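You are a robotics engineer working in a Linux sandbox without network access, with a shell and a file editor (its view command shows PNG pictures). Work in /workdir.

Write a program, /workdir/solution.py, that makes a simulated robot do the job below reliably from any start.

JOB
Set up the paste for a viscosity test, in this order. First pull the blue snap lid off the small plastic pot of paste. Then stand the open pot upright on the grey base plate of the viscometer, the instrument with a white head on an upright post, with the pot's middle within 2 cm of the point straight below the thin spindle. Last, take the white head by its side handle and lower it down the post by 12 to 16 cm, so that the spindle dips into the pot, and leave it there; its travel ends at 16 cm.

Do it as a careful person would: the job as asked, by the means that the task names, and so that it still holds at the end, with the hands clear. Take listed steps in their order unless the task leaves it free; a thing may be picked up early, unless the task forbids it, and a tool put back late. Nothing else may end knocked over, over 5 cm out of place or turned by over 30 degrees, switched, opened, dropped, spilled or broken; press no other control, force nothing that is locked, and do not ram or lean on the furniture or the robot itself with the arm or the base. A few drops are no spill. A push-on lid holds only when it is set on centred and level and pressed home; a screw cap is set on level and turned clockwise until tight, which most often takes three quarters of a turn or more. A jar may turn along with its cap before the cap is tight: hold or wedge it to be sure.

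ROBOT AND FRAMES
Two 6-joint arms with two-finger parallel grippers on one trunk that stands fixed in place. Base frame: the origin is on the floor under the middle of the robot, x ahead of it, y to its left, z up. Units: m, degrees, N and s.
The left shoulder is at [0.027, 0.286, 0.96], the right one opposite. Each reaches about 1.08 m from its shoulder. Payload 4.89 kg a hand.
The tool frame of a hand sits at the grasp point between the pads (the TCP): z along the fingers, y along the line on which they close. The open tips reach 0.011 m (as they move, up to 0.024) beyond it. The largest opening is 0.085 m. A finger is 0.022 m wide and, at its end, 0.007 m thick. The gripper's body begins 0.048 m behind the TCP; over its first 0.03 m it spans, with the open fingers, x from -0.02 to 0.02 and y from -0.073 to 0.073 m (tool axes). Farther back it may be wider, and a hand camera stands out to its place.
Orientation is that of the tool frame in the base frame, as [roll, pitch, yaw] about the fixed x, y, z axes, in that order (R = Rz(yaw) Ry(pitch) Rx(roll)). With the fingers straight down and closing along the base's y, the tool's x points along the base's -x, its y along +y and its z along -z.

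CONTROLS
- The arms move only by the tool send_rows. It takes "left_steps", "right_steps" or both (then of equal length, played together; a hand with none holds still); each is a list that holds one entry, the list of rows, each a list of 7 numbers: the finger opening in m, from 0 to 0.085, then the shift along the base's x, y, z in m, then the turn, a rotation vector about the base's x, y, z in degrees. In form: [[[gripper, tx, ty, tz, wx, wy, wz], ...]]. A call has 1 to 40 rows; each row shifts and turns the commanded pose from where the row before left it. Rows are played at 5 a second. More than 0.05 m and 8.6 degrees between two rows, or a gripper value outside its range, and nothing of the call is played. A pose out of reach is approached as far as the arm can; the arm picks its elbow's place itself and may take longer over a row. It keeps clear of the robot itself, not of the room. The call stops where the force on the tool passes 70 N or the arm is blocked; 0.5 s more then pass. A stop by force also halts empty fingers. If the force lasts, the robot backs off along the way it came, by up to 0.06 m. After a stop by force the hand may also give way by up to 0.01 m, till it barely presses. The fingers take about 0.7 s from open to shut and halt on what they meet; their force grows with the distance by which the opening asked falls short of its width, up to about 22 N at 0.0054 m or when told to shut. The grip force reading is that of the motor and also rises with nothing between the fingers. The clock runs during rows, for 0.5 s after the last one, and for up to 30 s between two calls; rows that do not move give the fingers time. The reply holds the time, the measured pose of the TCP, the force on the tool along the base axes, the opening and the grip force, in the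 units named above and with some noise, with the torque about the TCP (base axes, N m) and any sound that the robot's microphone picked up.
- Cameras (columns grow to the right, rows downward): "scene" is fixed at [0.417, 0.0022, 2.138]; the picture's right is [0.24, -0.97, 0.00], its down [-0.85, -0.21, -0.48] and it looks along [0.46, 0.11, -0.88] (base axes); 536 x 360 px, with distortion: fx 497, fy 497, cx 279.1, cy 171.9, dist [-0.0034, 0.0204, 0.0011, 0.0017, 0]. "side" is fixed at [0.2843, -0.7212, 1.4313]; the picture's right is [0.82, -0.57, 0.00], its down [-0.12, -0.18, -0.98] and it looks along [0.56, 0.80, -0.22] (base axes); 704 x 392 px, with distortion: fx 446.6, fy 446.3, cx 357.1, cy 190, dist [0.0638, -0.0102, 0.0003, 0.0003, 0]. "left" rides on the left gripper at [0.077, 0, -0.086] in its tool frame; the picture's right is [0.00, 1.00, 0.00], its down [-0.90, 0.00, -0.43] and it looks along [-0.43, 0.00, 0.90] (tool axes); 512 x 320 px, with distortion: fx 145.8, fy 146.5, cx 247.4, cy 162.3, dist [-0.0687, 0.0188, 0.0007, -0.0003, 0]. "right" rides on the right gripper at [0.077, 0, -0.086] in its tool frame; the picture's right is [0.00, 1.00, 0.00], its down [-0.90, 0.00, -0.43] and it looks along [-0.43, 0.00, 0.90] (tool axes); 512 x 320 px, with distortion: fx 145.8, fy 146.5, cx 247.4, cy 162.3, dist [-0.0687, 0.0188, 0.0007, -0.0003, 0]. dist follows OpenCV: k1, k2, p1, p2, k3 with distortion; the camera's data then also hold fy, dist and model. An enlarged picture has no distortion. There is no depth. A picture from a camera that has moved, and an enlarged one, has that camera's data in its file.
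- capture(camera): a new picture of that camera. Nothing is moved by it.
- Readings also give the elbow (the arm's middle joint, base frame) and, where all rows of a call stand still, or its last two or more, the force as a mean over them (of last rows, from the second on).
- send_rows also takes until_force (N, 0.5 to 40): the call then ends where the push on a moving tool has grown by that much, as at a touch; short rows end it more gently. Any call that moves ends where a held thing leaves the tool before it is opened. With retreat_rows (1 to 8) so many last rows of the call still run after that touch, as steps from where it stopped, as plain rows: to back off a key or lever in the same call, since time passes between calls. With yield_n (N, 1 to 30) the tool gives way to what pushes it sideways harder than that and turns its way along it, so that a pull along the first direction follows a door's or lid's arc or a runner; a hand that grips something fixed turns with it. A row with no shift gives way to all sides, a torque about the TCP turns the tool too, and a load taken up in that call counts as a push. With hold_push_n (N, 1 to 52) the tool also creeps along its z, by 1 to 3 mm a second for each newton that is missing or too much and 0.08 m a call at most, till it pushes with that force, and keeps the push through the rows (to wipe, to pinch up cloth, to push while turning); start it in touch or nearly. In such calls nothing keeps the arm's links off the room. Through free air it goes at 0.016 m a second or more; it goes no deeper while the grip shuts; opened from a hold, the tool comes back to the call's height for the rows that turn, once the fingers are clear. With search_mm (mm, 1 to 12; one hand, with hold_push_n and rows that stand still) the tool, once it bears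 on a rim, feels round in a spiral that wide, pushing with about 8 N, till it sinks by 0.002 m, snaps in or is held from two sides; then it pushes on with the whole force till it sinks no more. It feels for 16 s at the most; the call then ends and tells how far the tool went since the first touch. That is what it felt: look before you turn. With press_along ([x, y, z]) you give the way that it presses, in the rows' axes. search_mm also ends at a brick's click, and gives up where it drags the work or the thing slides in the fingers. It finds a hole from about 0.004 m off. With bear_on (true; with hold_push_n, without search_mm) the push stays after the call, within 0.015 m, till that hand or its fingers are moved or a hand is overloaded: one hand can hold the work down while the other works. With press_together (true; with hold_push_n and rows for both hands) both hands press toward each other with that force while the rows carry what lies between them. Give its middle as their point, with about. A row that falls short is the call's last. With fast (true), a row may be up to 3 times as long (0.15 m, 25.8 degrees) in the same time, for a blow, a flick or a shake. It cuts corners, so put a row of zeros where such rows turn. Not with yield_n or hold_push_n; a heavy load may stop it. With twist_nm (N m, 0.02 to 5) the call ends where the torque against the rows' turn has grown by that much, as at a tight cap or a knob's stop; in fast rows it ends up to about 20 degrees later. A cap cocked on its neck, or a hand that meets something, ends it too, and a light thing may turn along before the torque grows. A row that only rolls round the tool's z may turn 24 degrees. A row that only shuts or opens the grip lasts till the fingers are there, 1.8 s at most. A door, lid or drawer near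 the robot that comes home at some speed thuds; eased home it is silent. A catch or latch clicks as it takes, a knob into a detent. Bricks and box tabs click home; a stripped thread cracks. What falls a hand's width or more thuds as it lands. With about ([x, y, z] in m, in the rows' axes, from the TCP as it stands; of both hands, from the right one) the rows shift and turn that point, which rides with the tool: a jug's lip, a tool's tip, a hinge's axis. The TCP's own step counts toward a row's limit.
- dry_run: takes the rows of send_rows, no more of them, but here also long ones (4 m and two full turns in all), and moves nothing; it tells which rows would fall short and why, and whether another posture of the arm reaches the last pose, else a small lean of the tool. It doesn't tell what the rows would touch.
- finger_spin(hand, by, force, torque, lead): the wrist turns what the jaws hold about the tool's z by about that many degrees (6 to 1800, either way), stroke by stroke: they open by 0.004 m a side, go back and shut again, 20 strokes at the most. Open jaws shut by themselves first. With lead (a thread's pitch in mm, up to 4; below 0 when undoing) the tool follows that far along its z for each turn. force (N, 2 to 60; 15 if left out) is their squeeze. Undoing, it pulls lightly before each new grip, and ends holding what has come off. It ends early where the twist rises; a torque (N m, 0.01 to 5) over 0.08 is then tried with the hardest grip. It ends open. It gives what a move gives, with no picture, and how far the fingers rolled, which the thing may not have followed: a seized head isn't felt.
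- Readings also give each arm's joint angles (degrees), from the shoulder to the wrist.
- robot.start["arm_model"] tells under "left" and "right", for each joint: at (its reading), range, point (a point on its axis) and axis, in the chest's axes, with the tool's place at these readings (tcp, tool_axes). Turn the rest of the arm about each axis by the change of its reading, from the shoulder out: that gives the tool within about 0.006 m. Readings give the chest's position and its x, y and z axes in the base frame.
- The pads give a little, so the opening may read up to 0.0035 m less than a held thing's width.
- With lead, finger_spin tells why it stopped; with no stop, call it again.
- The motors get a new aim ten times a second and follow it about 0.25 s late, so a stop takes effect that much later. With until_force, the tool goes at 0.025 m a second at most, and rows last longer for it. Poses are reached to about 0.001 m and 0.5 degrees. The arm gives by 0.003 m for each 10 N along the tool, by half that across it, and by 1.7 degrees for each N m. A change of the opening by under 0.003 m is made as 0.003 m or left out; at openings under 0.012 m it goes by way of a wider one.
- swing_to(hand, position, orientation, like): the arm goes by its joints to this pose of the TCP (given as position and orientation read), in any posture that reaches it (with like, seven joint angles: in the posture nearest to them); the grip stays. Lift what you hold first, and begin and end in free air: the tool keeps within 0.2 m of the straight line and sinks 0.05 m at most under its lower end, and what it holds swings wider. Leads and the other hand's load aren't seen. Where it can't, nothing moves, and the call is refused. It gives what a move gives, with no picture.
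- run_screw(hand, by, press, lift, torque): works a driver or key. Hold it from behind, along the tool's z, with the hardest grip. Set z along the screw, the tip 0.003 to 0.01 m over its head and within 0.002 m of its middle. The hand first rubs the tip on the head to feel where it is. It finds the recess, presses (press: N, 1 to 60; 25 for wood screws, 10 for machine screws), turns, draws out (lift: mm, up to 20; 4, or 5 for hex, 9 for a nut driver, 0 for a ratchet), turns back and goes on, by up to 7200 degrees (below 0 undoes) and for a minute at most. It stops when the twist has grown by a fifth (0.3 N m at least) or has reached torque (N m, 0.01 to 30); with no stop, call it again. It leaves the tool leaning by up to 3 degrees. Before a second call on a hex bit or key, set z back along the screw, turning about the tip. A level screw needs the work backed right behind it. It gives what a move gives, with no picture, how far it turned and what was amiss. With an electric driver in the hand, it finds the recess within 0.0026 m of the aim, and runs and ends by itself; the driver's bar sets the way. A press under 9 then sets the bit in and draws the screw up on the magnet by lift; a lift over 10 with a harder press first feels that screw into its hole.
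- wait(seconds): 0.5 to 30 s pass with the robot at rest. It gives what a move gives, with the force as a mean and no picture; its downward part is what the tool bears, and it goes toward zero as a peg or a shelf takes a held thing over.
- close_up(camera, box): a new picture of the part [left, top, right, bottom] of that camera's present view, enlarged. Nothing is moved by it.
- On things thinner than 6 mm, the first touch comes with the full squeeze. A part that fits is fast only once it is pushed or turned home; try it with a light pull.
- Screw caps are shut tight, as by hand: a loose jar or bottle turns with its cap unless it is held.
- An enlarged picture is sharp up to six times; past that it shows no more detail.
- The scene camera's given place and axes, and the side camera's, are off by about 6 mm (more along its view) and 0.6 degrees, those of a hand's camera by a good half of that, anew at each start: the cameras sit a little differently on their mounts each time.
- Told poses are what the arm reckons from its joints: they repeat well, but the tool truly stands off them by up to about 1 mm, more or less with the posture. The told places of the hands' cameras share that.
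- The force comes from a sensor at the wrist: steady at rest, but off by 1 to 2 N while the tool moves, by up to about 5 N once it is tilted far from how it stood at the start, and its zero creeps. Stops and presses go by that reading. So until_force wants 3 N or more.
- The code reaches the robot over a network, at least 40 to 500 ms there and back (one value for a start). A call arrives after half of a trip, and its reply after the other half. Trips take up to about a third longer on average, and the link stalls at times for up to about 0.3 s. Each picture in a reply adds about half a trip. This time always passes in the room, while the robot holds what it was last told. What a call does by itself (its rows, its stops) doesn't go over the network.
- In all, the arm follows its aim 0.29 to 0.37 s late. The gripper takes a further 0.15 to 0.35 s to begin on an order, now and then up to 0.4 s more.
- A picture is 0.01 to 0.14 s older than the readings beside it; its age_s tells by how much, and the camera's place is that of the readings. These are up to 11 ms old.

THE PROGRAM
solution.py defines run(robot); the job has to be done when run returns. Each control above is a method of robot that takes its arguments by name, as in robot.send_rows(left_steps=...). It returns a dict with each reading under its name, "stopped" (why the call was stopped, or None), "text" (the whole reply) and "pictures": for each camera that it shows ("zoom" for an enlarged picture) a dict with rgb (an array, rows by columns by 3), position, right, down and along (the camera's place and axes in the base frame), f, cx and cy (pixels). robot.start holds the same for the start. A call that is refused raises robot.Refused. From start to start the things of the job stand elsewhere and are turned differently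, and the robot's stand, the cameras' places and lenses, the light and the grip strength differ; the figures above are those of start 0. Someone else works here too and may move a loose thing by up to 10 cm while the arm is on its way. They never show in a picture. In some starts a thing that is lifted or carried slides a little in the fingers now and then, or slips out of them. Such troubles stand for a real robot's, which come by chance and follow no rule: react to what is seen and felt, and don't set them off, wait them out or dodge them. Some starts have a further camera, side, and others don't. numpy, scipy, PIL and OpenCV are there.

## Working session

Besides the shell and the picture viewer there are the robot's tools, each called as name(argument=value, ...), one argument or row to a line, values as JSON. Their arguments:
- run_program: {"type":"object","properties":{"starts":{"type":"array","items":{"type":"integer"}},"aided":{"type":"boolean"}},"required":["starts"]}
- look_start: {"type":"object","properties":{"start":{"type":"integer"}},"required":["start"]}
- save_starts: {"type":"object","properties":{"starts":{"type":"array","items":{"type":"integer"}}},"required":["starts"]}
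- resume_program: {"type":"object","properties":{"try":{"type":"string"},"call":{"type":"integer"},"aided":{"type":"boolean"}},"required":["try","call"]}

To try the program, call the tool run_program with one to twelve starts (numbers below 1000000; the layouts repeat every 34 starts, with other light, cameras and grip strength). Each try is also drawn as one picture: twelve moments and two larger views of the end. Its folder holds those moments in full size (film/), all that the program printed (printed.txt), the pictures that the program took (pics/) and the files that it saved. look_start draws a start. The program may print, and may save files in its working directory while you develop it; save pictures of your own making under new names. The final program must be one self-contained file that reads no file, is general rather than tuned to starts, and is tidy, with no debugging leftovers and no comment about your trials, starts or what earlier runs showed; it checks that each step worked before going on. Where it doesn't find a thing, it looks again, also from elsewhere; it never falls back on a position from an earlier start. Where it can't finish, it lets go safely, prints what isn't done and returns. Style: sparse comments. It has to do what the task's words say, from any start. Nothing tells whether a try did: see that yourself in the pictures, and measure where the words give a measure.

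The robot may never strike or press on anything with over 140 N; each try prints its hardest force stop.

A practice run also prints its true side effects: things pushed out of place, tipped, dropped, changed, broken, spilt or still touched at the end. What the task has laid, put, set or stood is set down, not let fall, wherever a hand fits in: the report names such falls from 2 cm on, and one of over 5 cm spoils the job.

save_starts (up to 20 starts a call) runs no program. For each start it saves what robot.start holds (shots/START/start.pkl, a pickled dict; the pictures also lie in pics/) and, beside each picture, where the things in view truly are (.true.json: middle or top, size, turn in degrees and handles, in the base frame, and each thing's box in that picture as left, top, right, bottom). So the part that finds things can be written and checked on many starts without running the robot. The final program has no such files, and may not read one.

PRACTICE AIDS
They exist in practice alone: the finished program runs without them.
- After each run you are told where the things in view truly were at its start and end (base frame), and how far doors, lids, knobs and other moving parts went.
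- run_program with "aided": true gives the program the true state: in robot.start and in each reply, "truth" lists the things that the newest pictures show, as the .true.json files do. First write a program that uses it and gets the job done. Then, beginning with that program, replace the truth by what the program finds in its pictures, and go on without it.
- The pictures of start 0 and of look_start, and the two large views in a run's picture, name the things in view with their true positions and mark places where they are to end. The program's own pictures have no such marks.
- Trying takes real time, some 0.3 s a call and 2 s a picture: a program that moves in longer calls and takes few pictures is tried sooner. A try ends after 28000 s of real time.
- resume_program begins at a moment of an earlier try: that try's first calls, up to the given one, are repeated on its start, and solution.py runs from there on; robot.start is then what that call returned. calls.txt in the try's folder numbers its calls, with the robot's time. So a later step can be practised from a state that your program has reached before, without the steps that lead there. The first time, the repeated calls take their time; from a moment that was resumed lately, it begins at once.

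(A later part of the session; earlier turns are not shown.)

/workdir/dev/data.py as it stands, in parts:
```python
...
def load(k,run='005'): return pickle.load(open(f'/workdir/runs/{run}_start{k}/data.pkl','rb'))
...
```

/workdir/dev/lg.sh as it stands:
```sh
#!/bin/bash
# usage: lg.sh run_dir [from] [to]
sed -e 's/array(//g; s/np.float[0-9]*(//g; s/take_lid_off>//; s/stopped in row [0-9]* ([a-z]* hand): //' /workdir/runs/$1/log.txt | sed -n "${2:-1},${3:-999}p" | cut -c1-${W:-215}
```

run_program(
  starts=[42,48,49,50,51,52],
  aided=true,
)

```text
start 42: the program ran to its end; ended at 136 s after 76 calls; force stops 0; side effects: none; picture: runs/009_start42/film.png
truly, at the start (base frame, m): mixing cup middle [0.977, 0.182, 0.873], turned -115.0 degrees; viscometer base top [0.95, 0.0, 0.846], turned -90.0 degrees; viscometer head middle [0.969, -0.001, 1.282], slid to 0.0 (shut 0.0, open 0.16)
truly, at the end (base frame, m): mixing cup middle [0.952, -0.001, 0.889], turned -143.0 degrees; viscometer base top [0.95, 0.0, 0.846], turned -90.0 degrees; viscometer head middle [0.969, -0.001, 1.136], slid to 0.1466 (shut 0.0, open 0.16); viscometer start button middle [0.868, -0.022, 1.124], slid to -0.0 (shut 0.0, open 0.003); viscometer power button middle [0.868, 0.022, 1.124], slid to -0.0 (shut 0.0, open 0.003); viscometer spindle middle [0.95, 0.0, 0.911], turned to 0.0 degrees (shut 0.0, open 360.0); viscometer speed dial middle [1.08, -0.06, 0.857], turned to 0.0 degrees (shut 0.0, open 160.0); lid middle [0.74, 0.299, 0.835], turned -124.0 degrees; viscometer cord middle [1.148, -0.237, 0.838]
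truly, parts that move: viscometer head slides from 0 (shut) to 160 (open) mm: 0 at the start, 0 to 146.6 on the way, 146.6 at the end; viscometer power button slides from 0 (shut) to 3 (open) mm: -0 at the start, -0 to -0 on the way, -0 at the end; viscometer start button slides from 0 (shut) to 3 (open) mm: -0 at the start, -0 to -0 on the way, -0 at the end; viscometer spindle turns from 0 (shut) to 360 (open) degrees: 0 at the start, 0 to 0 on the way, 0 at the end; viscometer speed dial turns from 0 (shut) to 160 (open) degrees: 0 at the start, 0 to 0 on the way, 0 at the end; third electrical bench drawer slides from 0 (shut) to 360 (open) mm: 0 at the start, 0 to 0 on the way, 0 at the end; fourth electrical bench drawer slides from 0 (shut) to 360 (open) mm: 0 at the start, 0 to 0 on the way, 0 at the end
Done: the pot stands under the spindle and the head is 14.7 cm down.
calls 76 time 135.3

start 48: the program ran to its end; ended at 133 s after 74 calls; force stops 0; side effects: none; picture: runs/009_start48/film.png
truly, at the start (base frame, m): mixing cup middle [0.854, 0.262, 0.873], turned 134.0 degrees; viscometer base top [0.95, -0.1, 0.846], turned -90.0 degrees; viscometer head middle [0.969, -0.101, 1.282], slid to 0.0 (shut 0.0, open 0.16)
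truly, at the end (base frame, m): mixing cup middle [0.95, -0.096, 0.889], turned 58.0 degrees; viscometer base top [0.95, -0.1, 0.846], turned -90.0 degrees; viscometer head middle [0.969, -0.101, 1.135], slid to 0.1471 (shut 0.0, open 0.16); viscometer start button middle [0.868, -0.122, 1.124], slid to -0.0 (shut 0.0, open 0.003); viscometer power button middle [0.868, -0.078, 1.124], slid to -0.0 (shut 0.0, open 0.003); viscometer spindle middle [0.95, -0.1, 0.91], turned to 0.0 degrees (shut 0.0, open 360.0); viscometer speed dial middle [1.08, -0.16, 0.857], turned to 0.0 degrees (shut 0.0, open 160.0); lid middle [0.732, 0.199, 0.835], turned 83.0 degrees; viscometer cord middle [1.148, -0.337, 0.838]
truly, parts that move: viscometer head slides from 0 (shut) to 160 (open) mm: 0 at the start, 0 to 147.1 on the way, 147.1 at the end; viscometer start button slides from 0 (shut) to 3 (open) mm: -0 at the start, -0 to -0 on the way, -0 at the end; viscometer power button slides from 0 (shut) to 3 (open) mm: -0 at the start, -0 to -0 on the way, -0 at the end; viscometer spindle turns from 0 (shut) to 360 (open) degrees: 0 at the start, 0 to 0 on the way, 0 at the end; third electrical bench drawer slides from 0 (shut) to 360 (open) mm: 0 at the start, 0 to 0 on the way, 0 at the end; withstand tester voltage dial turns from 0 (shut) to 230 (open) degrees: 0 at the start, 0 to 0 on the way, 0 at the end; viscometer speed dial turns from 0 (shut) to 160 (open) degrees: 0 at the start, 0 to 0 on the way, 0 at the end
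Done: the pot stands under the spindle and the head is 14.7 cm down.
calls 74 time 132.5

start 49: the program ran to its end; ended at 139 s after 72 calls; force stops 0; side effects: none; picture: runs/009_start49/film.png
truly, at the start (base frame, m): mixing cup middle [0.75, -0.002, 0.873], turned -171.0 degrees; viscometer base top [0.95, -0.05, 0.846], turned -90.0 degrees; viscometer head middle [0.969, -0.051, 1.282], slid to 0.0 (shut 0.0, open 0.16)
truly, at the end (base frame, m): mixing cup middle [0.951, -0.051, 0.889], turned 170.0 degrees; viscometer base top [0.95, -0.05, 0.846], turned -90.0 degrees; viscometer head middle [0.969, -0.051, 1.135], slid to 0.147 (shut 0.0, open 0.16); viscometer start button middle [0.868, -0.072, 1.124], slid to -0.0 (shut 0.0, open 0.003); viscometer power button middle [0.868, -0.028, 1.124], slid to -0.0 (shut 0.0, open 0.003); viscometer spindle middle [0.95, -0.05, 0.91], turned to 0.0 degrees (shut 0.0, open 360.0); viscometer speed dial middle [1.08, -0.11, 0.857], turned to 0.0 degrees (shut 0.0, open 160.0); lid middle [0.739, 0.249, 0.835], turned -166.0 degrees; viscometer cord middle [1.148, -0.287, 0.838]
truly, parts that move: viscometer head slides from 0 (shut) to 160 (open) mm: 0 at the start, 0 to 147 on the way, 147 at the end; viscometer start button slides from 0 (shut) to 3 (open) mm: -0 at the start, -0 to -0 on the way, -0 at the end; viscometer power button slides from 0 (shut) to 3 (open) mm: -0 at the start, -0 to -0 on the way, -0 at the end; viscometer spindle turns from 0 (shut) to 360 (open) degrees: 0 at the start, 0 to 0 on the way, 0 at the end; third electrical bench drawer slides from 0 (shut) to 360 (open) mm: 0 at the start, 0 to 0 on the way, 0 at the end; viscometer speed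 dial turns from 0 (shut) to 160 (open) degrees: 0 at the start, 0 to 0 on the way, 0 at the end; fourth electrical bench drawer slides from 0 (shut) to 360 (open) mm: 0 at the start, 0 to 0 on the way, 0 at the end
Done: the pot stands under the spindle and the head is 14.7 cm down.
calls 72 time 138.5

start 50: the program ran to its end; ended at 139 s after 74 calls; force stops 0; side effects: none; picture: runs/009_start50/film.png
truly, at the start (base frame, m): mixing cup middle [0.685, 0.347, 0.873], turned -109.0 degrees; viscometer base top [0.95, 0.0, 0.846], turned -90.0 degrees; viscometer head middle [0.969, -0.001, 1.282], slid to 0.0 (shut 0.0, open 0.16)
truly, at the end (base frame, m): mixing cup middle [0.951, 0.0, 0.889], turned -177.0 degrees; viscometer base top [0.95, 0.0, 0.846], turned -90.0 degrees; viscometer head middle [0.969, -0.001, 1.135], slid to 0.1472 (shut 0.0, open 0.16); viscometer start button middle [0.868, -0.022, 1.123], slid to -0.0 (shut 0.0, open 0.003); viscometer power button middle [0.868, 0.022, 1.123], slid to -0.0 (shut 0.0, open 0.003); viscometer spindle middle [0.95, 0.0, 0.91], turned to 0.0 degrees (shut 0.0, open 360.0); viscometer speed dial middle [1.08, -0.06, 0.857], turned to 0.0 degrees (shut 0.0, open 160.0); lid middle [0.738, 0.297, 0.835], turned -157.0 degrees; viscometer cord middle [1.148, -0.237, 0.838]
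truly, parts that move: viscometer head slides from 0 (shut) to 160 (open) mm: 0 at the start, 0 to 147.2 on the way, 147.2 at the end; viscometer power button slides from 0 (shut) to 3 (open) mm: -0 at the start, -0 to -0 on the way, -0 at the end; viscometer start button slides from 0 (shut) to 3 (open) mm: -0 at the start, -0 to -0 on the way, -0 at the end; viscometer spindle turns from 0 (shut) to 360 (open) degrees: 0 at the start, 0 to 0 on the way, 0 at the end; third electrical bench drawer slides from 0 (shut) to 360 (open) mm: 0 at the start, 0 to 0 on the way, 0 at the end; withstand tester voltage dial turns from 0 (shut) to 230 (open) degrees: 0 at the start, 0 to 0 on the way, 0 at the end; viscometer speed dial turns from 0 (shut) to 160 (open) degrees: 0 at the start, 0 to 0 on the way, 0 at the end; fourth electrical bench drawer slides from 0 (shut) to 360 (open) mm: 0 at the start, 0 to 0 on the way, 0 at the end
Done: the pot stands under the spindle and the head is 14.8 cm down.
calls 74 time 138.7

start 51: the program ran to its end; ended at 129 s after 72 calls; force stops 0; side effects: none; picture: runs/009_start51/film.png
truly, at the start (base frame, m): mixing cup middle [0.787, 0.151, 0.873], turned -159.0 degrees; viscometer base top [0.95, -0.05, 0.846], turned -90.0 degrees; viscometer head middle [0.969, -0.051, 1.282], slid to 0.0 (shut 0.0, open 0.16)
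truly, at the end (base frame, m): mixing cup middle [0.951, -0.049, 0.889], turned 169.0 degrees; viscometer base top [0.95, -0.05, 0.846], turned -90.0 degrees; viscometer head middle [0.969, -0.051, 1.136], slid to 0.1464 (shut 0.0, open 0.16); viscometer start button middle [0.868, -0.072, 1.124], slid to -0.0 (shut 0.0, open 0.003); viscometer power button middle [0.868, -0.028, 1.124], slid to -0.0 (shut 0.0, open 0.003); viscometer spindle middle [0.95, -0.05, 0.911], turned to 0.0 degrees (shut 0.0, open 360.0); viscometer speed dial middle [1.08, -0.11, 0.857], turned to 0.0 degrees (shut 0.0, open 160.0); lid middle [0.739, 0.249, 0.835], turned -166.0 degrees; viscometer cord middle [1.148, -0.287, 0.838]
truly, parts that move: viscometer head slides from 0 (shut) to 160 (open) mm: 0 at the start, 0 to 146.4 on the way, 146.4 at the end; viscometer start button slides from 0 (shut) to 3 (open) mm: -0 at the start, -0 to -0 on the way, -0 at the end; viscometer power button slides from 0 (shut) to 3 (open) mm: -0 at the start, -0 to -0 on the way, -0 at the end; viscometer spindle turns from 0 (shut) to 360 (open) degrees: 0 at the start, 0 to 0 on the way, 0 at the end; third electrical bench drawer slides from 0 (shut) to 360 (open) mm: 0 at the start, 0 to 0 on the way, 0 at the end; viscometer speed dial turns from 0 (shut) to 160 (open) degrees: 0 at the start, 0 to 0 on the way, 0 at the end; fourth electrical bench drawer slides from 0 (shut) to 360 (open) mm: 0 at the start, 0 to 0 on the way, 0 at the end
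Done: the pot stands under the spindle and the head is 14.7 cm down.
calls 72 time 129.2

start 52: the program ran to its end; ended at 146 s after 74 calls; force stops 0; side effects: none; picture: runs/009_start52/film.png
truly, at the start (base frame, m): mixing cup middle [0.766, 0.301, 0.873], turned 11.0 degrees; viscometer base top [0.95, -0.05, 0.846], turned -90.0 degrees; viscometer head middle [0.969, -0.051, 1.282], slid to 0.0 (shut 0.0, open 0.16)
truly, at the end (base frame, m): mixing cup middle [0.949, -0.049, 0.889], turned -55.0 degrees; viscometer base top [0.95, -0.05, 0.846], turned -90.0 degrees; viscometer head middle [0.969, -0.051, 1.135], slid to 0.1471 (shut 0.0, open 0.16); viscometer start button middle [0.868, -0.072, 1.124], slid to -0.0 (shut 0.0, open 0.003); viscometer power button middle [0.868, -0.028, 1.124], slid to -0.0 (shut 0.0, open 0.003); viscometer spindle middle [0.95, -0.05, 0.91], turned to 0.0 degrees (shut 0.0, open 360.0); viscometer speed dial middle [1.08, -0.11, 0.857], turned to 0.0 degrees (shut 0.0, open 160.0); lid middle [0.737, 0.25, 0.835], turned -33.0 degrees; viscometer cord middle [1.148, -0.287, 0.838]
truly, parts that move: viscometer head slides from 0 (shut) to 160 (open) mm: 0 at the start, 0 to 147.1 on the way, 147.1 at the end; viscometer start button slides from 0 (shut) to 3 (open) mm: -0 at the start, -0 to -0 on the way, -0 at the end; viscometer power button slides from 0 (shut) to 3 (open) mm: -0 at the start, -0 to -0 on the way, -0 at the end; viscometer spindle turns from 0 (shut) to 360 (open) degrees: 0 at the start, 0 to 0 on the way, 0 at the end; third electrical bench drawer slides from 0 (shut) to 360 (open) mm: 0 at the start, 0 to 0 on the way, 0 at the end; withstand tester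 voltage dial turns from 0 (shut) to 230 (open) degrees: 0 at the start, 0 to 0 on the way, 0 at the end; viscometer speed dial turns from 0 (shut) to 160 (open) degrees: 0 at the start, 0 to 0 on the way, 0 at the end; fourth electrical bench drawer slides from 0 (shut) to 360 (open) mm: 0 at the start, 0 to 0 on the way, 0 at the end
Done: the pot stands under the spindle and the head is 14.7 cm down.
calls 74 time 144.8
```

```bash
cd /workdir && cat > dev/ev.py <<'EOF'
"""Lists the anomalies in logged runs: slides, tilts, shoves, stops."""
import sys, re, glob, numpy as np
for d in sorted(sum((glob.glob('runs/'+a+'*') for a in sys.argv[1:]),[])):
    out=[]; prev=None; ref=None; lref=None
    for l in open(d+'/log.txt'):
        m=re.match(r'(\d+) ',l)
        if not m: continue
        n=m.group(1); c=re.search(r'cup=\[(.*?)\]/(\S+)',l); lid=re.search(r'lid=\[(.*?)\]/(\S+)',l)
        h=re.search(r' ([lr]) \[(.*?)\] F \[(.*?)\] g (\S+)',l)
        arr=lambda s: np.array([float(x) for x in s.split(',')])
        if 'REFUSED' in l: out.append(f'{n}:REFUSED')
        if 'STOP' in l and 'set_down' not in l: out.append(f'{n}:STOP '+l.split()[2])
        if c:
            p=arr(c.group(1))
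            if c.group(2)!='None' and float(c.group(2))>3: out.append(f'{n}:tilt{c.group(2)}')
            if h and 'grip' in l: ref=p-arr(h.group(2)) if h.group(1)=='r' or 'first' not in locals() or True else ref
            if h and 'grip' in l: refs=globals().setdefault('refs',{}); refs[h.group(1)]=p-arr(h.group(2))
            if h and 'carry' in l and 'release' not in l:
                dz=(p-arr(h.group(2))-refs[h.group(1)])[2]
                if abs(dz)>0.004: out.append(f'{n}:slide{h.group(1)}{1000*dz:.0f}')
            if prev is not None and 'carry' not in l and np.linalg.norm(p-prev)>0.005: out.append(f'{n}:moved{np.round(p-prev,3)}')
            prev=p
        if lid and lid.group(2)!='None' and float(lid.group(2))>4: out.append(f'{n}:lidtilt{lid.group(2)}')
    print(d[5:],n,' '.join(out))
EOF
python dev/ev.py 007 008 009; W=190 dev/lg.sh 009_start42 | grep -A22 "^49 "
```

```text
007_start25 78 20:slidel-14 22:slidel-15 24:slidel-15 26:slidel-14 28:slidel-15 46:lidtilt6 47:lidtilt6
007_start6 75 
008_start40 68 
008_start41 70 
008_start42 85 50:slider-14 52:tilt33 52:slider-24 53:tilt33 54:tilt33 54:slider-24 55:tilt31 65:slider-12 67:slider-12
008_start43 72 
008_start44 72 
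008_start45 70 
008_start46 70 
008_start47 70 
009_start42 76 50:slider-14 52:slider-14 54:slider-14 56:slider-14 58:slider-14
009_start48 74 
009_start49 72 
009_start50 74 
009_start51 72 46:slider-14 48:slider-15 50:slider-14 52:slider-16 54:slider-16
009_start52 74 48:tilt6 48:slider-12 49:tilt6 50:tilt6 50:slider-12 51:tilt6 52:tilt6 52:slider-11 53:tilt6 54:tilt6 54:slider-12 55:tilt6 56:tilt6 56:slider-12
49 t86.0 stand_pot>go_watching l [0.6816, 0.2503, 1.2011] F [0.7, -1.6, -0.9] g 0.0853 cup=[0.722, 0.15, 0.873]/0 lid=[0.74, 0.299, 0.835]/0  
50 t89.1 stand_pot>carry r [0.811, -0.0007, 0.8841] F [1.0, -2.8, -0.3] g 0.0673 cup=[0.813, 0.0, 0.873]/0 lid=[0.74, 0.299, 0.835]/0  
51 carry>pot_in_hand>look capture right cup=[0.813, 0.0, 0.873]/0 lid=[0.74, 0.299, 0.835]/0
       fit_pot -> ([0.8126, 0.0005, 0.8311]), [-0.,  0., -0.]), 0.7444227344884353))
52 t90.7 stand_pot>carry r [0.8111, -0.0006, 0.913] F [1.6, -2.8, -1.2] g 0.0673 cup=[0.813, 0.0, 0.902]/0 lid=[0.74, 0.299, 0.835]/0  
53 carry>pot_in_hand>look capture right cup=[0.813, 0.0, 0.901]/0 lid=[0.74, 0.299, 0.835]/0
       fit_pot -> ([0.8127, 0.0006, 0.86  ]), [-0.,  0., -0.]), 0.7523258410067716))
54 t94.3 stand_pot>carry r [0.8649, -0.0016, 0.9126] F [0.8, -2.7, -1.3] g 0.0673 cup=[0.867, -0.001, 0.901]/0 lid=[0.74, 0.299, 0.835]/0  
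55 carry>pot_in_hand>look capture right cup=[0.867, -0.001, 0.901]/0 lid=[0.74, 0.299, 0.835]/0
       fit_pot -> ([ 0.8665, -0.0004,  0.8596]), [-0.,  0., -0.]), 0.7337179519230765))
56 t96.9 stand_pot>carry r [0.9493, -0.0018, 0.913] F [0.6, -2.4, -0.9] g 0.0673 cup=[0.952, -0.001, 0.902]/1 lid=[0.74, 0.299, 0.835]/0  
57 carry>pot_in_hand>look capture right cup=[0.952, -0.001, 0.901]/1 lid=[0.74, 0.299, 0.835]/0
       fit_pot -> ([0.956 , 0.0014, 0.8591]), [ 0.0255, -0.0543,  0.    ]), 0.6916230775520411))
58 t99.2 stand_pot>carry>set_down r [0.9495, -0.0016, 0.9003] F [0.5, -2.1, 1.0] g 0.0673 cup=[0.952, -0.001, 0.889]/0 lid=[0.74, 0.299, 0.835]/0 STOP the force on the tool changed by as muc
59 t101.3 carry>release>fingers r [0.9495, -0.0016, 0.9003] F [0.7, -2.2, -0.1] g 0.0853 cup=[0.952, -0.001, 0.889]/0 lid=[0.74, 0.299, 0.835]/0  
60 t103.4 stand_pot>carry>release r [0.852, -0.0476, 0.9229] F [0.7, -2.1, -0.2] g 0.0853 cup=[0.952, -0.001, 0.889]/0 lid=[0.74, 0.299, 0.835]/0  
61 find_open_pot>see_open_pot>look close_up right cup=[0.952, -0.001, 0.889]/0 lid=[0.74, 0.299, 0.835]/0
       fit_pot -> ([ 0.949 , -0.0006,  0.8477]), [0., 0., 0.]), 0.7558544605644584))
       fit_pot -> ([0.964 , 0.0044, 0.8307]), [0., 0., 0.]), 0.35172158117070507))
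62 lower_head>see_open_pot>look close_up left cup=[0.952, -0.001, 0.889]/0 lid=[0.74, 0.299, 0.835]/0
       fit_pot -> ([0.95  , 0.0034, 0.8467]), [0., 0., 0.]), 0.7431912410807922))
       fit_pot -> ([ 0.965 , -0.0126,  0.8337]), [0., 0., 0.]), 0.5043473231936219))
63 lower_head>head_travel>look close_up left cup=[0.952, -0.001, 0.889]/0 lid=[0.74, 0.299, 0.835]/0
```

```bash
cd /workdir && python - <<'EOF'
import json,glob
for k in range(34):
    fs=sorted(glob.glob(f'shots/{k}/pics/*scene.true.json'))
    T=json.load(open(fs[0]))
    T=T if isinstance(T,list) else T.get('things',T)
    d={t['name']:t for t in T}
    c=d['mixing cup']['centre'] if 'mixing cup' in d else None
    b=d.get('viscometer base',{}); s=b.get('top') or b.get('centre')
    print(k,c,s,None if not(c and s) else (round(c[0]-s[0],3),round(c[1]-s[1],3)),[n for n in d if not n.startswith(('visco','mixing','lid'))])
EOF
```

```text
0 [0.923, 0.392, 0.873] [0.95, 0.0, 0.846] (-0.027, 0.392) []
1 [0.646, 0.198, 0.873] [0.95, 0.0, 0.846] (-0.304, 0.198) []
2 [0.88, 0.23, 0.873] [0.95, -0.05, 0.846] (-0.07, 0.28) []
3 [1.003, 0.115, 0.873] [0.95, -0.15, 0.846] (0.053, 0.265) []
4 [0.687, 0.149, 0.873] [0.95, -0.05, 0.846] (-0.263, 0.199) []
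5 [0.903, 0.275, 0.873] [0.95, -0.1, 0.846] (-0.047, 0.375) []
6 [0.776, -0.034, 0.873] [0.95, -0.05, 0.846] (-0.174, 0.016) []
7 [0.732, -0.067, 0.873] [0.95, -0.05, 0.846] (-0.218, -0.017) []
8 [0.977, 0.182, 0.873] [0.95, 0.0, 0.846] (0.027, 0.182) []
9 [0.995, 0.1, 0.873] [0.95, -0.05, 0.846] (0.045, 0.15) []
10 [0.675, 0.512, 0.873] [0.95, -0.05, 0.846] (-0.275, 0.562) []
11 [0.652, 0.345, 0.873] [0.95, -0.05, 0.846] (-0.298, 0.395) []
12 [0.792, 0.127, 0.873] [0.95, -0.05, 0.846] (-0.158, 0.177) []
13 [0.972, 0.291, 0.873] [0.95, 0.0, 0.846] (0.022, 0.291) []
14 [0.854, 0.262, 0.873] [0.95, -0.1, 0.846] (-0.096, 0.362) []
15 [0.75, -0.002, 0.873] [0.95, -0.05, 0.846] (-0.2, 0.048) []
16 [0.685, 0.347, 0.873] [0.95, 0.0, 0.846] (-0.265, 0.347) []
17 [0.787, 0.151, 0.873] [0.95, -0.05, 0.846] (-0.163, 0.201) []
18 [0.766, 0.301, 0.873] [0.95, -0.05, 0.846] (-0.184, 0.351) []
19 [0.803, 0.136, 0.873] [0.95, 0.0, 0.846] (-0.147, 0.136) []
20 [0.889, 0.558, 0.873] [0.95, -0.05, 0.846] (-0.061, 0.608) []
21 [0.635, 0.36, 0.873] [0.95, -0.1, 0.846] (-0.315, 0.46) []
22 [0.727, 0.029, 0.873] [0.95, -0.05, 0.846] (-0.223, 0.079) []
23 [0.875, 0.293, 0.873] [0.95, -0.05, 0.846] (-0.075, 0.343) []
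24 [0.71, -0.129, 0.873] [0.95, 0.0, 0.846] (-0.24, -0.129) []
25 [1.049, 0.288, 0.873] [0.95, -0.1, 0.846] (0.099, 0.388) []
26 [0.859, 0.454, 0.873] [0.95, -0.05, 0.846] (-0.091, 0.504) []
27 [1.01, 0.229, 0.873] [0.95, 0.0, 0.846] (0.06, 0.229) []
28 [0.767, -0.214, 0.873] [0.95, -0.1, 0.846] (-0.183, -0.114) []
29 [0.803, 0.163, 0.873] [0.95, -0.15, 0.846] (-0.147, 0.313) []
30 [0.808, 0.144, 0.873] [0.95, 0.0, 0.846] (-0.142, 0.144) []
31 [0.882, 0.159, 0.873] [0.95, -0.1, 0.846] (-0.068, 0.259) []
32 [0.646, 0.055, 0.873] [0.95, -0.1, 0.846] (-0.304, 0.155) []
33 [0.869, 0.25, 0.873] [0.95, 0.0, 0.846] (-0.081, 0.25) []
```

run_program(
  starts=[54,55,58,59,60,61,62,66,69,71],
  aided=true,
)

```text
start 54: the program ran to its end; ended at 149 s after 78 calls; force stops 0; side effects: none; picture: runs/010_start54/film.png
truly, at the start (base frame, m): mixing cup middle [0.889, 0.558, 0.873], turned -20.0 degrees; viscometer base top [0.95, -0.05, 0.846], turned -90.0 degrees; viscometer head middle [0.969, -0.051, 1.282], slid to 0.0 (shut 0.0, open 0.16)
truly, at the end (base frame, m): mixing cup middle [0.949, -0.05, 0.889], turned -149.0 degrees; viscometer base top [0.95, -0.05, 0.846], turned -90.0 degrees; viscometer head middle [0.969, -0.051, 1.135], slid to 0.1473 (shut 0.0, open 0.16); viscometer start button middle [0.868, -0.072, 1.123], slid to -0.0 (shut 0.0, open 0.003); viscometer power button middle [0.868, -0.028, 1.123], slid to -0.0 (shut 0.0, open 0.003); viscometer spindle middle [0.95, -0.05, 0.91], turned to 0.0 degrees (shut 0.0, open 360.0); viscometer speed dial middle [1.08, -0.11, 0.857], turned to 0.0 degrees (shut 0.0, open 160.0); lid middle [0.737, 0.248, 0.835], turned -126.0 degrees; viscometer cord middle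 [1.148, -0.287, 0.838]
truly, parts that move: viscometer head slides from 0 (shut) to 160 (open) mm: 0 at the start, 0 to 147.3 on the way, 147.3 at the end; viscometer start button slides from 0 (shut) to 3 (open) mm: -0 at the start, -0 to -0 on the way, -0 at the end; viscometer power button slides from 0 (shut) to 3 (open) mm: -0 at the start, -0 to -0 on the way, -0 at the end; viscometer spindle turns from 0 (shut) to 360 (open) degrees: 0 at the start, 0 to 0 on the way, 0 at the end; withstand tester voltage dial turns from 0 (shut) to 230 (open) degrees: 0 at the start, 0 to 0 on the way, 0 at the end; withstand tester stop button slides from 0 (shut) to 3 (open) mm: -0 at the start, -0 to -0 on the way, -0 at the end; withstand tester start button slides from 0 (shut) to 3 (open) mm: -0 at the start, -0 to -0 on the way, -0 at the end; third electrical bench drawer slides from 0 (shut) to 360 (open) mm: 0 at the start, 0 to 0 on the way, 0 at the end
Done: the pot stands under the spindle and the head is 14.7 cm down.
calls 78 time 148.0

start 55: the program ran to its end; ended at 141 s after 76 calls; force stops 0; side effects: none; picture: runs/010_start55/film.png
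truly, at the start (base frame, m): mixing cup middle [0.635, 0.36, 0.873], turned 55.0 degrees; viscometer base top [0.95, -0.1, 0.846], turned -90.0 degrees; viscometer head middle [0.969, -0.101, 1.282], slid to 0.0 (shut 0.0, open 0.16)
truly, at the end (base frame, m): mixing cup middle [0.945, -0.102, 0.889], turned -64.0 degrees; viscometer base top [0.95, -0.1, 0.846], turned -90.0 degrees; viscometer head middle [0.969, -0.101, 1.134], slid to 0.1481 (shut 0.0, open 0.16); viscometer start button middle [0.868, -0.122, 1.123], slid to -0.0 (shut 0.0, open 0.003); viscometer power button middle [0.868, -0.078, 1.123], slid to -0.0 (shut 0.0, open 0.003); viscometer spindle middle [0.95, -0.1, 0.909], turned to 0.0 degrees (shut 0.0, open 360.0); viscometer speed dial middle [1.08, -0.16, 0.857], turned to 0.0 degrees (shut 0.0, open 160.0); lid middle [0.734, 0.198, 0.835], turned -39.0 degrees; viscometer cord middle [1.148, -0.337, 0.838]
truly, parts that move: viscometer head slides from 0 (shut) to 160 (open) mm: 0 at the start, 0 to 148.1 on the way, 148.1 at the end; viscometer start button slides from 0 (shut) to 3 (open) mm: -0 at the start, -0 to -0 on the way, -0 at the end; viscometer power button slides from 0 (shut) to 3 (open) mm: -0 at the start, -0 to -0 on the way, -0 at the end; viscometer spindle turns from 0 (shut) to 360 (open) degrees: 0 at the start, 0 to 0 on the way, 0 at the end; withstand tester voltage dial turns from 0 (shut) to 230 (open) degrees: 0 at the start, 0 to 0 on the way, 0 at the end; third electrical bench drawer slides from 0 (shut) to 360 (open) mm: 0 at the start, 0 to 0 on the way, 0 at the end; viscometer speed dial turns from 0 (shut) to 160 (open) degrees: 0 at the start, 0 to 0 on the way, 0 at the end; fourth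 electrical bench drawer slides from 0 (shut) to 360 (open) mm: 0 at the start, 0 to 0 on the way, 0 at the end
Done: the pot stands under the spindle and the head is 14.8 cm down.
calls 76 time 140.0

start 58: the program ran to its end; ended at 169 s after 75 calls; force stops 0; side effects: none; picture: runs/010_start58/film.png
truly, at the start (base frame, m): mixing cup middle [0.71, -0.129, 0.873], turned 106.0 degrees; viscometer base top [0.95, 0.0, 0.846], turned -90.0 degrees; viscometer head middle [0.969, -0.001, 1.282], slid to 0.0 (shut 0.0, open 0.16)
truly, at the end (base frame, m): mixing cup middle [0.947, 0.002, 0.889], turned 103.0 degrees; viscometer base top [0.95, 0.0, 0.846], turned -90.0 degrees; viscometer head middle [0.969, -0.001, 1.135], slid to 0.1474 (shut 0.0, open 0.16); viscometer start button middle [0.868, -0.022, 1.123], slid to -0.0 (shut 0.0, open 0.003); viscometer power button middle [0.868, 0.022, 1.123], slid to -0.0 (shut 0.0, open 0.003); viscometer spindle middle [0.95, 0.0, 0.91], turned to 0.0 degrees (shut 0.0, open 360.0); viscometer speed dial middle [1.08, -0.06, 0.857], turned to 0.0 degrees (shut 0.0, open 160.0); lid middle [0.735, 0.3, 0.835], turned 124.0 degrees; viscometer cord middle [1.148, -0.237, 0.838]
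truly, parts that move: viscometer head slides from 0 (shut) to 160 (open) mm: 0 at the start, 0 to 147.4 on the way, 147.4 at the end; viscometer power button slides from 0 (shut) to 3 (open) mm: -0 at the start, -0 to -0 on the way, -0 at the end; viscometer start button slides from 0 (shut) to 3 (open) mm: -0 at the start, -0 to -0 on the way, -0 at the end; viscometer spindle turns from 0 (shut) to 360 (open) degrees: 0 at the start, 0 to 0 on the way, 0 at the end; fourth electrical bench drawer slides from 0 (shut) to 360 (open) mm: 0 at the start, 0 to 0 on the way, 0 at the end; viscometer speed dial turns from 0 (shut) to 160 (open) degrees: 0 at the start, 0 to 0 on the way, 0 at the end; third electrical bench drawer slides from 0 (shut) to 360 (open) mm: 0 at the start, 0 to 0 on the way, 0 at the end
Done: the pot stands under the spindle and the head is 14.7 cm down.
calls 75 time 167.3

start 59: the program ran to its end; ended at 140 s after 79 calls; force stops 0; side effects: none; picture: runs/010_start59/film.png
truly, at the start (base frame, m): mixing cup middle [1.049, 0.288, 0.873], turned 159.0 degrees; viscometer base top [0.95, -0.1, 0.846], turned -90.0 degrees; viscometer head middle [0.969, -0.101, 1.282], slid to 0.0 (shut 0.0, open 0.16)
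truly, at the end (base frame, m): mixing cup middle [0.952, -0.102, 0.889], turned 71.0 degrees; viscometer base top [0.95, -0.1, 0.846], turned -90.0 degrees; viscometer head middle [0.969, -0.101, 1.135], slid to 0.1468 (shut 0.0, open 0.16); viscometer start button middle [0.868, -0.122, 1.124], slid to -0.0 (shut 0.0, open 0.003); viscometer power button middle [0.868, -0.078, 1.124], slid to -0.0 (shut 0.0, open 0.003); viscometer spindle middle [0.95, -0.1, 0.91], turned to 0.0 degrees (shut 0.0, open 360.0); viscometer speed dial middle [1.08, -0.16, 0.857], turned to 0.0 degrees (shut 0.0, open 160.0); lid middle [0.74, 0.199, 0.835], turned 98.0 degrees; viscometer cord middle [1.148, -0.337, 0.838]
truly, parts that move: viscometer head slides from 0 (shut) to 160 (open) mm: 0 at the start, 0 to 146.8 on the way, 146.8 at the end; viscometer start button slides from 0 (shut) to 3 (open) mm: -0 at the start, -0 to -0 on the way, -0 at the end; viscometer power button slides from 0 (shut) to 3 (open) mm: -0 at the start, -0 to -0 on the way, -0 at the end; viscometer spindle turns from 0 (shut) to 360 (open) degrees: 0 at the start, 0 to 0 on the way, 0 at the end; viscometer speed dial turns from 0 (shut) to 160 (open) degrees: 0 at the start, 0 to 0 on the way, 0 at the end; third electrical bench drawer slides from 0 (shut) to 360 (open) mm: 0 at the start, 0 to 0 on the way, 0 at the end
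Done: the pot stands under the spindle and the head is 14.7 cm down.
calls 79 time 139.8

start 60: the program ran to its end; ended at 149 s after 76 calls; force stops 0; side effects: none; picture: runs/010_start60/film.png
truly, at the start (base frame, m): mixing cup middle [0.859, 0.454, 0.873], turned 116.0 degrees; viscometer base top [0.95, -0.05, 0.846], turned -90.0 degrees; viscometer head middle [0.969, -0.051, 1.282], slid to 0.0 (shut 0.0, open 0.16)
truly, at the end (base frame, m): mixing cup middle [0.95, -0.05, 0.889], turned -5.0 degrees; viscometer base top [0.95, -0.05, 0.846], turned -90.0 degrees; viscometer head middle [0.969, -0.051, 1.135], slid to 0.1466 (shut 0.0, open 0.16); viscometer start button middle [0.868, -0.072, 1.124], slid to -0.0 (shut 0.0, open 0.003); viscometer power button middle [0.868, -0.028, 1.124], slid to -0.0 (shut 0.0, open 0.003); viscometer spindle middle [0.95, -0.05, 0.911], turned to 0.0 degrees (shut 0.0, open 360.0); viscometer speed dial middle [1.08, -0.11, 0.857], turned to 0.0 degrees (shut 0.0, open 160.0); lid middle [0.738, 0.247, 0.835], turned 18.0 degrees; viscometer cord middle [1.148, -0.287, 0.838]
truly, parts that move: viscometer head slides from 0 (shut) to 160 (open) mm: 0 at the start, 0 to 146.6 on the way, 146.6 at the end; viscometer start button slides from 0 (shut) to 3 (open) mm: -0 at the start, -0 to -0 on the way, -0 at the end; viscometer power button slides from 0 (shut) to 3 (open) mm: -0 at the start, -0 to -0 on the way, -0 at the end; viscometer spindle turns from 0 (shut) to 360 (open) degrees: 0 at the start, 0 to 0 on the way, 0 at the end; withstand tester voltage dial turns from 0 (shut) to 230 (open) degrees: 0 at the start, 0 to 0 on the way, 0 at the end; third electrical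 bench drawer slides from 0 (shut) to 360 (open) mm: 0 at the start, 0 to 0 on the way, 0 at the end; withstand tester stop button slides from 0 (shut) to 3 (open) mm: -0 at the start, -0 to -0 on the way, -0 at the end; viscometer speed dial turns from 0 (shut) to 160 (open) degrees: 0 at the start, 0 to 0 on the way, 0 at the end
Done: the pot stands under the spindle and the head is 14.7 cm down.
calls 76 time 148.3

start 61: the program ran to its end; ended at 178 s after 76 calls; force stops 0; side effects: none; picture: runs/010_start61/film.png
truly, at the start (base frame, m): mixing cup middle [1.01, 0.229, 0.873], turned -75.0 degrees; viscometer base top [0.95, 0.0, 0.846], turned -90.0 degrees; viscometer head middle [0.969, -0.001, 1.282], slid to 0.0 (shut 0.0, open 0.16)
truly, at the end (base frame, m): mixing cup middle [0.949, 0.001, 0.889], turned -106.0 degrees; viscometer base top [0.95, 0.0, 0.846], turned -90.0 degrees; viscometer head middle [0.969, -0.001, 1.135], slid to 0.1475 (shut 0.0, open 0.16); viscometer start button middle [0.868, -0.022, 1.123], slid to -0.0 (shut 0.0, open 0.003); viscometer power button middle [0.868, 0.022, 1.123], slid to -0.0 (shut 0.0, open 0.003); viscometer spindle middle [0.95, 0.0, 0.91], turned to 0.0 degrees (shut 0.0, open 360.0); viscometer speed dial middle [1.08, -0.06, 0.857], turned to 0.0 degrees (shut 0.0, open 160.0); lid middle [0.736, 0.298, 0.835], turned -86.0 degrees; viscometer cord middle [1.148, -0.237, 0.838]
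truly, parts that move: viscometer head slides from 0 (shut) to 160 (open) mm: 0 at the start, 0 to 147.5 on the way, 147.5 at the end; viscometer power button slides from 0 (shut) to 3 (open) mm: -0 at the start, -0 to -0 on the way, -0 at the end; viscometer start button slides from 0 (shut) to 3 (open) mm: -0 at the start, -0 to -0 on the way, -0 at the end; viscometer spindle turns from 0 (shut) to 360 (open) degrees: 0 at the start, 0 to 0 on the way, 0 at the end; viscometer speed dial turns from 0 (shut) to 160 (open) degrees: 0 at the start, 0 to 0 on the way, 0 at the end; third electrical bench drawer slides from 0 (shut) to 360 (open) mm: 0 at the start, 0 to 0 on the way, 0 at the end
Done: the pot stands under the spindle and the head is 14.8 cm down.
calls 76 time 175.7

start 62: the program ran to its end; ended at 142 s after 75 calls; force stops 0; side effects: none; picture: runs/010_start62/film.png
truly, at the start (base frame, m): mixing cup middle [0.767, -0.214, 0.873], turned -99.0 degrees; viscometer base top [0.95, -0.1, 0.846], turned -90.0 degrees; viscometer head middle [0.969, -0.101, 1.282], slid to 0.0 (shut 0.0, open 0.16)
truly, at the end (base frame, m): mixing cup middle [0.948, -0.1, 0.889], turned -105.0 degrees; viscometer base top [0.95, -0.1, 0.846], turned -90.0 degrees; viscometer head middle [0.969, -0.101, 1.135], slid to 0.1475 (shut 0.0, open 0.16); viscometer start button middle [0.868, -0.122, 1.123], slid to -0.0 (shut 0.0, open 0.003); viscometer power button middle [0.868, -0.078, 1.123], slid to -0.0 (shut 0.0, open 0.003); viscometer spindle middle [0.95, -0.1, 0.91], turned to 0.0 degrees (shut 0.0, open 360.0); viscometer speed dial middle [1.08, -0.16, 0.857], turned to 0.0 degrees (shut 0.0, open 160.0); lid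 middle [0.735, 0.199, 0.835], turned -79.0 degrees; viscometer cord middle [1.148, -0.337, 0.838]
truly, parts that move: viscometer head slides from 0 (shut) to 160 (open) mm: 0 at the start, 0 to 147.5 on the way, 147.5 at the end; viscometer start button slides from 0 (shut) to 3 (open) mm: -0 at the start, -0 to -0 on the way, -0 at the end; viscometer power button slides from 0 (shut) to 3 (open) mm: -0 at the start, -0 to -0 on the way, -0 at the end; viscometer spindle turns from 0 (shut) to 360 (open) degrees: 0 at the start, 0 to 0 on the way, 0 at the end; fourth electrical bench drawer slides from 0 (shut) to 360 (open) mm: 0 at the start, 0 to 0 on the way, 0 at the end; viscometer speed dial turns from 0 (shut) to 160 (open) degrees: 0 at the start, 0 to 0 on the way, 0 at the end; third electrical bench drawer slides from 0 (shut) to 360 (open) mm: 0 at the start, 0 to 0 on the way, 0 at the end
Done: the pot stands under the spindle and the head is 14.7 cm down.
calls 75 time 141.4

start 66: the program ran to its end; ended at 140 s after 72 calls; force stops 0; side effects: none; picture: runs/010_start66/film.png
truly, at the start (base frame, m): mixing cup middle [0.646, 0.055, 0.873], turned -107.0 degrees; viscometer base top [0.95, -0.1, 0.846], turned -90.0 degrees; viscometer head middle [0.969, -0.101, 1.282], slid to 0.0 (shut 0.0, open 0.16)
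truly, at the end (base frame, m): mixing cup middle [0.946, -0.103, 0.889], turned -130.0 degrees; viscometer base top [0.95, -0.1, 0.846], turned -90.0 degrees; viscometer head middle [0.969, -0.101, 1.134], slid to 0.1482 (shut 0.0, open 0.16); viscometer start button middle [0.868, -0.122, 1.123], slid to -0.0 (shut 0.0, open 0.003); viscometer power button middle [0.868, -0.078, 1.123], slid to -0.0 (shut 0.0, open 0.003); viscometer spindle middle [0.95, -0.1, 0.909], turned to 0.0 degrees (shut 0.0, open 360.0); lid middle [0.737, 0.198, 0.835], turned -105.0 degrees; viscometer speed dial middle [1.08, -0.16, 0.857], turned to 0.0 degrees (shut 0.0, open 160.0); viscometer cord middle [1.148, -0.337, 0.838]
truly, parts that move: viscometer head slides from 0 (shut) to 160 (open) mm: 0 at the start, 0 to 148.2 on the way, 148.2 at the end; viscometer start button slides from 0 (shut) to 3 (open) mm: -0 at the start, -0 to -0 on the way, -0 at the end; viscometer power button slides from 0 (shut) to 3 (open) mm: -0 at the start, -0 to -0 on the way, -0 at the end; viscometer spindle turns from 0 (shut) to 360 (open) degrees: 0 at the start, 0 to 0 on the way, 0 at the end; third electrical bench drawer slides from 0 (shut) to 360 (open) mm: 0 at the start, 0 to 0 on the way, 0 at the end; viscometer speed dial turns from 0 (shut) to 160 (open) degrees: 0 at the start, 0 to 0 on the way, 0 at the end; fourth electrical bench drawer slides from 0 (shut) to 360 (open) mm: 0 at the start, 0 to 0 on the way, 0 at the end
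Done: the pot stands under the spindle and the head is 14.8 cm down.
calls 72 time 139.6

start 69: the program ran to its end; ended at 165 s after 93 calls; force stops 0; side effects: none; picture: runs/010_start69/film.png
truly, at the start (base frame, m): mixing cup middle [0.646, 0.198, 0.873], turned -4.0 degrees; viscometer base top [0.95, 0.0, 0.846], turned -90.0 degrees; viscometer head middle [0.969, -0.001, 1.282], slid to 0.0 (shut 0.0, open 0.16)
truly, at the end (base frame, m): mixing cup middle [0.947, -0.004, 0.889], turned -26.0 degrees; viscometer base top [0.95, 0.0, 0.846], turned -90.0 degrees; viscometer head middle [0.969, -0.001, 1.136], slid to 0.1465 (shut 0.0, open 0.16); viscometer start button middle [0.868, -0.022, 1.124], slid to -0.0 (shut 0.0, open 0.003); viscometer power button middle [0.868, 0.022, 1.124], slid to -0.0 (shut 0.0, open 0.003); viscometer spindle middle [0.95, 0.0, 0.911], turned to 0.0 degrees (shut 0.0, open 360.0); viscometer speed dial middle [1.08, -0.06, 0.857], turned to 0.0 degrees (shut 0.0, open 160.0); lid middle [0.74, 0.297, 0.835], turned -7.0 degrees; viscometer cord middle [1.148, -0.237, 0.838]
truly, parts that move: viscometer head slides from 0 (shut) to 160 (open) mm: 0 at the start, 0 to 146.5 on the way, 146.5 at the end; viscometer power button slides from 0 (shut) to 3 (open) mm: -0 at the start, -0 to -0 on the way, -0 at the end; viscometer start button slides from 0 (shut) to 3 (open) mm: -0 at the start, -0 to -0 on the way, -0 at the end; viscometer spindle turns from 0 (shut) to 360 (open) degrees: 0 at the start, 0 to 0 on the way, 0 at the end; third electrical bench drawer slides from 0 (shut) to 360 (open) mm: 0 at the start, 0 to 0 on the way, 0 at the end; viscometer speed dial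 turns from 0 (shut) to 160 (open) degrees: 0 at the start, 0 to 0 on the way, 0 at the end
Done: the pot stands under the spindle and the head is 14.7 cm down.
calls 93 time 164.0

start 71: the program ran to its end; ended at 134 s after 76 calls; force stops 0; side effects: none; picture: runs/010_start71/film.png
truly, at the start (base frame, m): mixing cup middle [1.003, 0.115, 0.873], turned 79.0 degrees; viscometer base top [0.95, -0.15, 0.846], turned -90.0 degrees; viscometer head middle [0.969, -0.151, 1.282], slid to 0.0 (shut 0.0, open 0.16)
truly, at the end (base frame, m): mixing cup middle [0.95, -0.147, 0.889], turned 36.0 degrees; viscometer base top [0.95, -0.15, 0.846], turned -90.0 degrees; viscometer head middle [0.969, -0.151, 1.134], slid to 0.1479 (shut 0.0, open 0.16); viscometer start button middle [0.868, -0.172, 1.123], slid to -0.0 (shut 0.0, open 0.003); viscometer power button middle [0.868, -0.128, 1.123], slid to -0.0 (shut 0.0, open 0.003); viscometer spindle middle [0.95, -0.15, 0.909], turned to 0.0 degrees (shut 0.0, open 360.0); viscometer speed dial middle [1.08, -0.21, 0.857], turned to 0.0 degrees (shut 0.0, open 160.0); lid middle [0.736, 0.149, 0.835], turned 64.0 degrees; viscometer cord middle [1.148, -0.386, 0.838]
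truly, parts that move: viscometer head slides from 0 (shut) to 160 (open) mm: 0 at the start, 0 to 147.9 on the way, 147.9 at the end; viscometer start button slides from 0 (shut) to 3 (open) mm: -0 at the start, -0 to -0 on the way, -0 at the end; viscometer power button slides from 0 (shut) to 3 (open) mm: -0 at the start, -0 to -0 on the way, -0 at the end; viscometer spindle turns from 0 (shut) to 360 (open) degrees: 0 at the start, 0 to 0 on the way, 0 at the end; withstand tester voltage dial turns from 0 (shut) to 230 (open) degrees: 0 at the start, 0 to 0 on the way, 0 at the end; viscometer speed dial turns from 0 (shut) to 160 (open) degrees: 0 at the start, 0 to 0 on the way, 0 at the end; third electrical bench drawer slides from 0 (shut) to 360 (open) mm: 0 at the start, 0 to 0 on the way, 0 at the end
Done: the pot stands under the spindle and the head is 14.8 cm down.
calls 76 time 133.7
```

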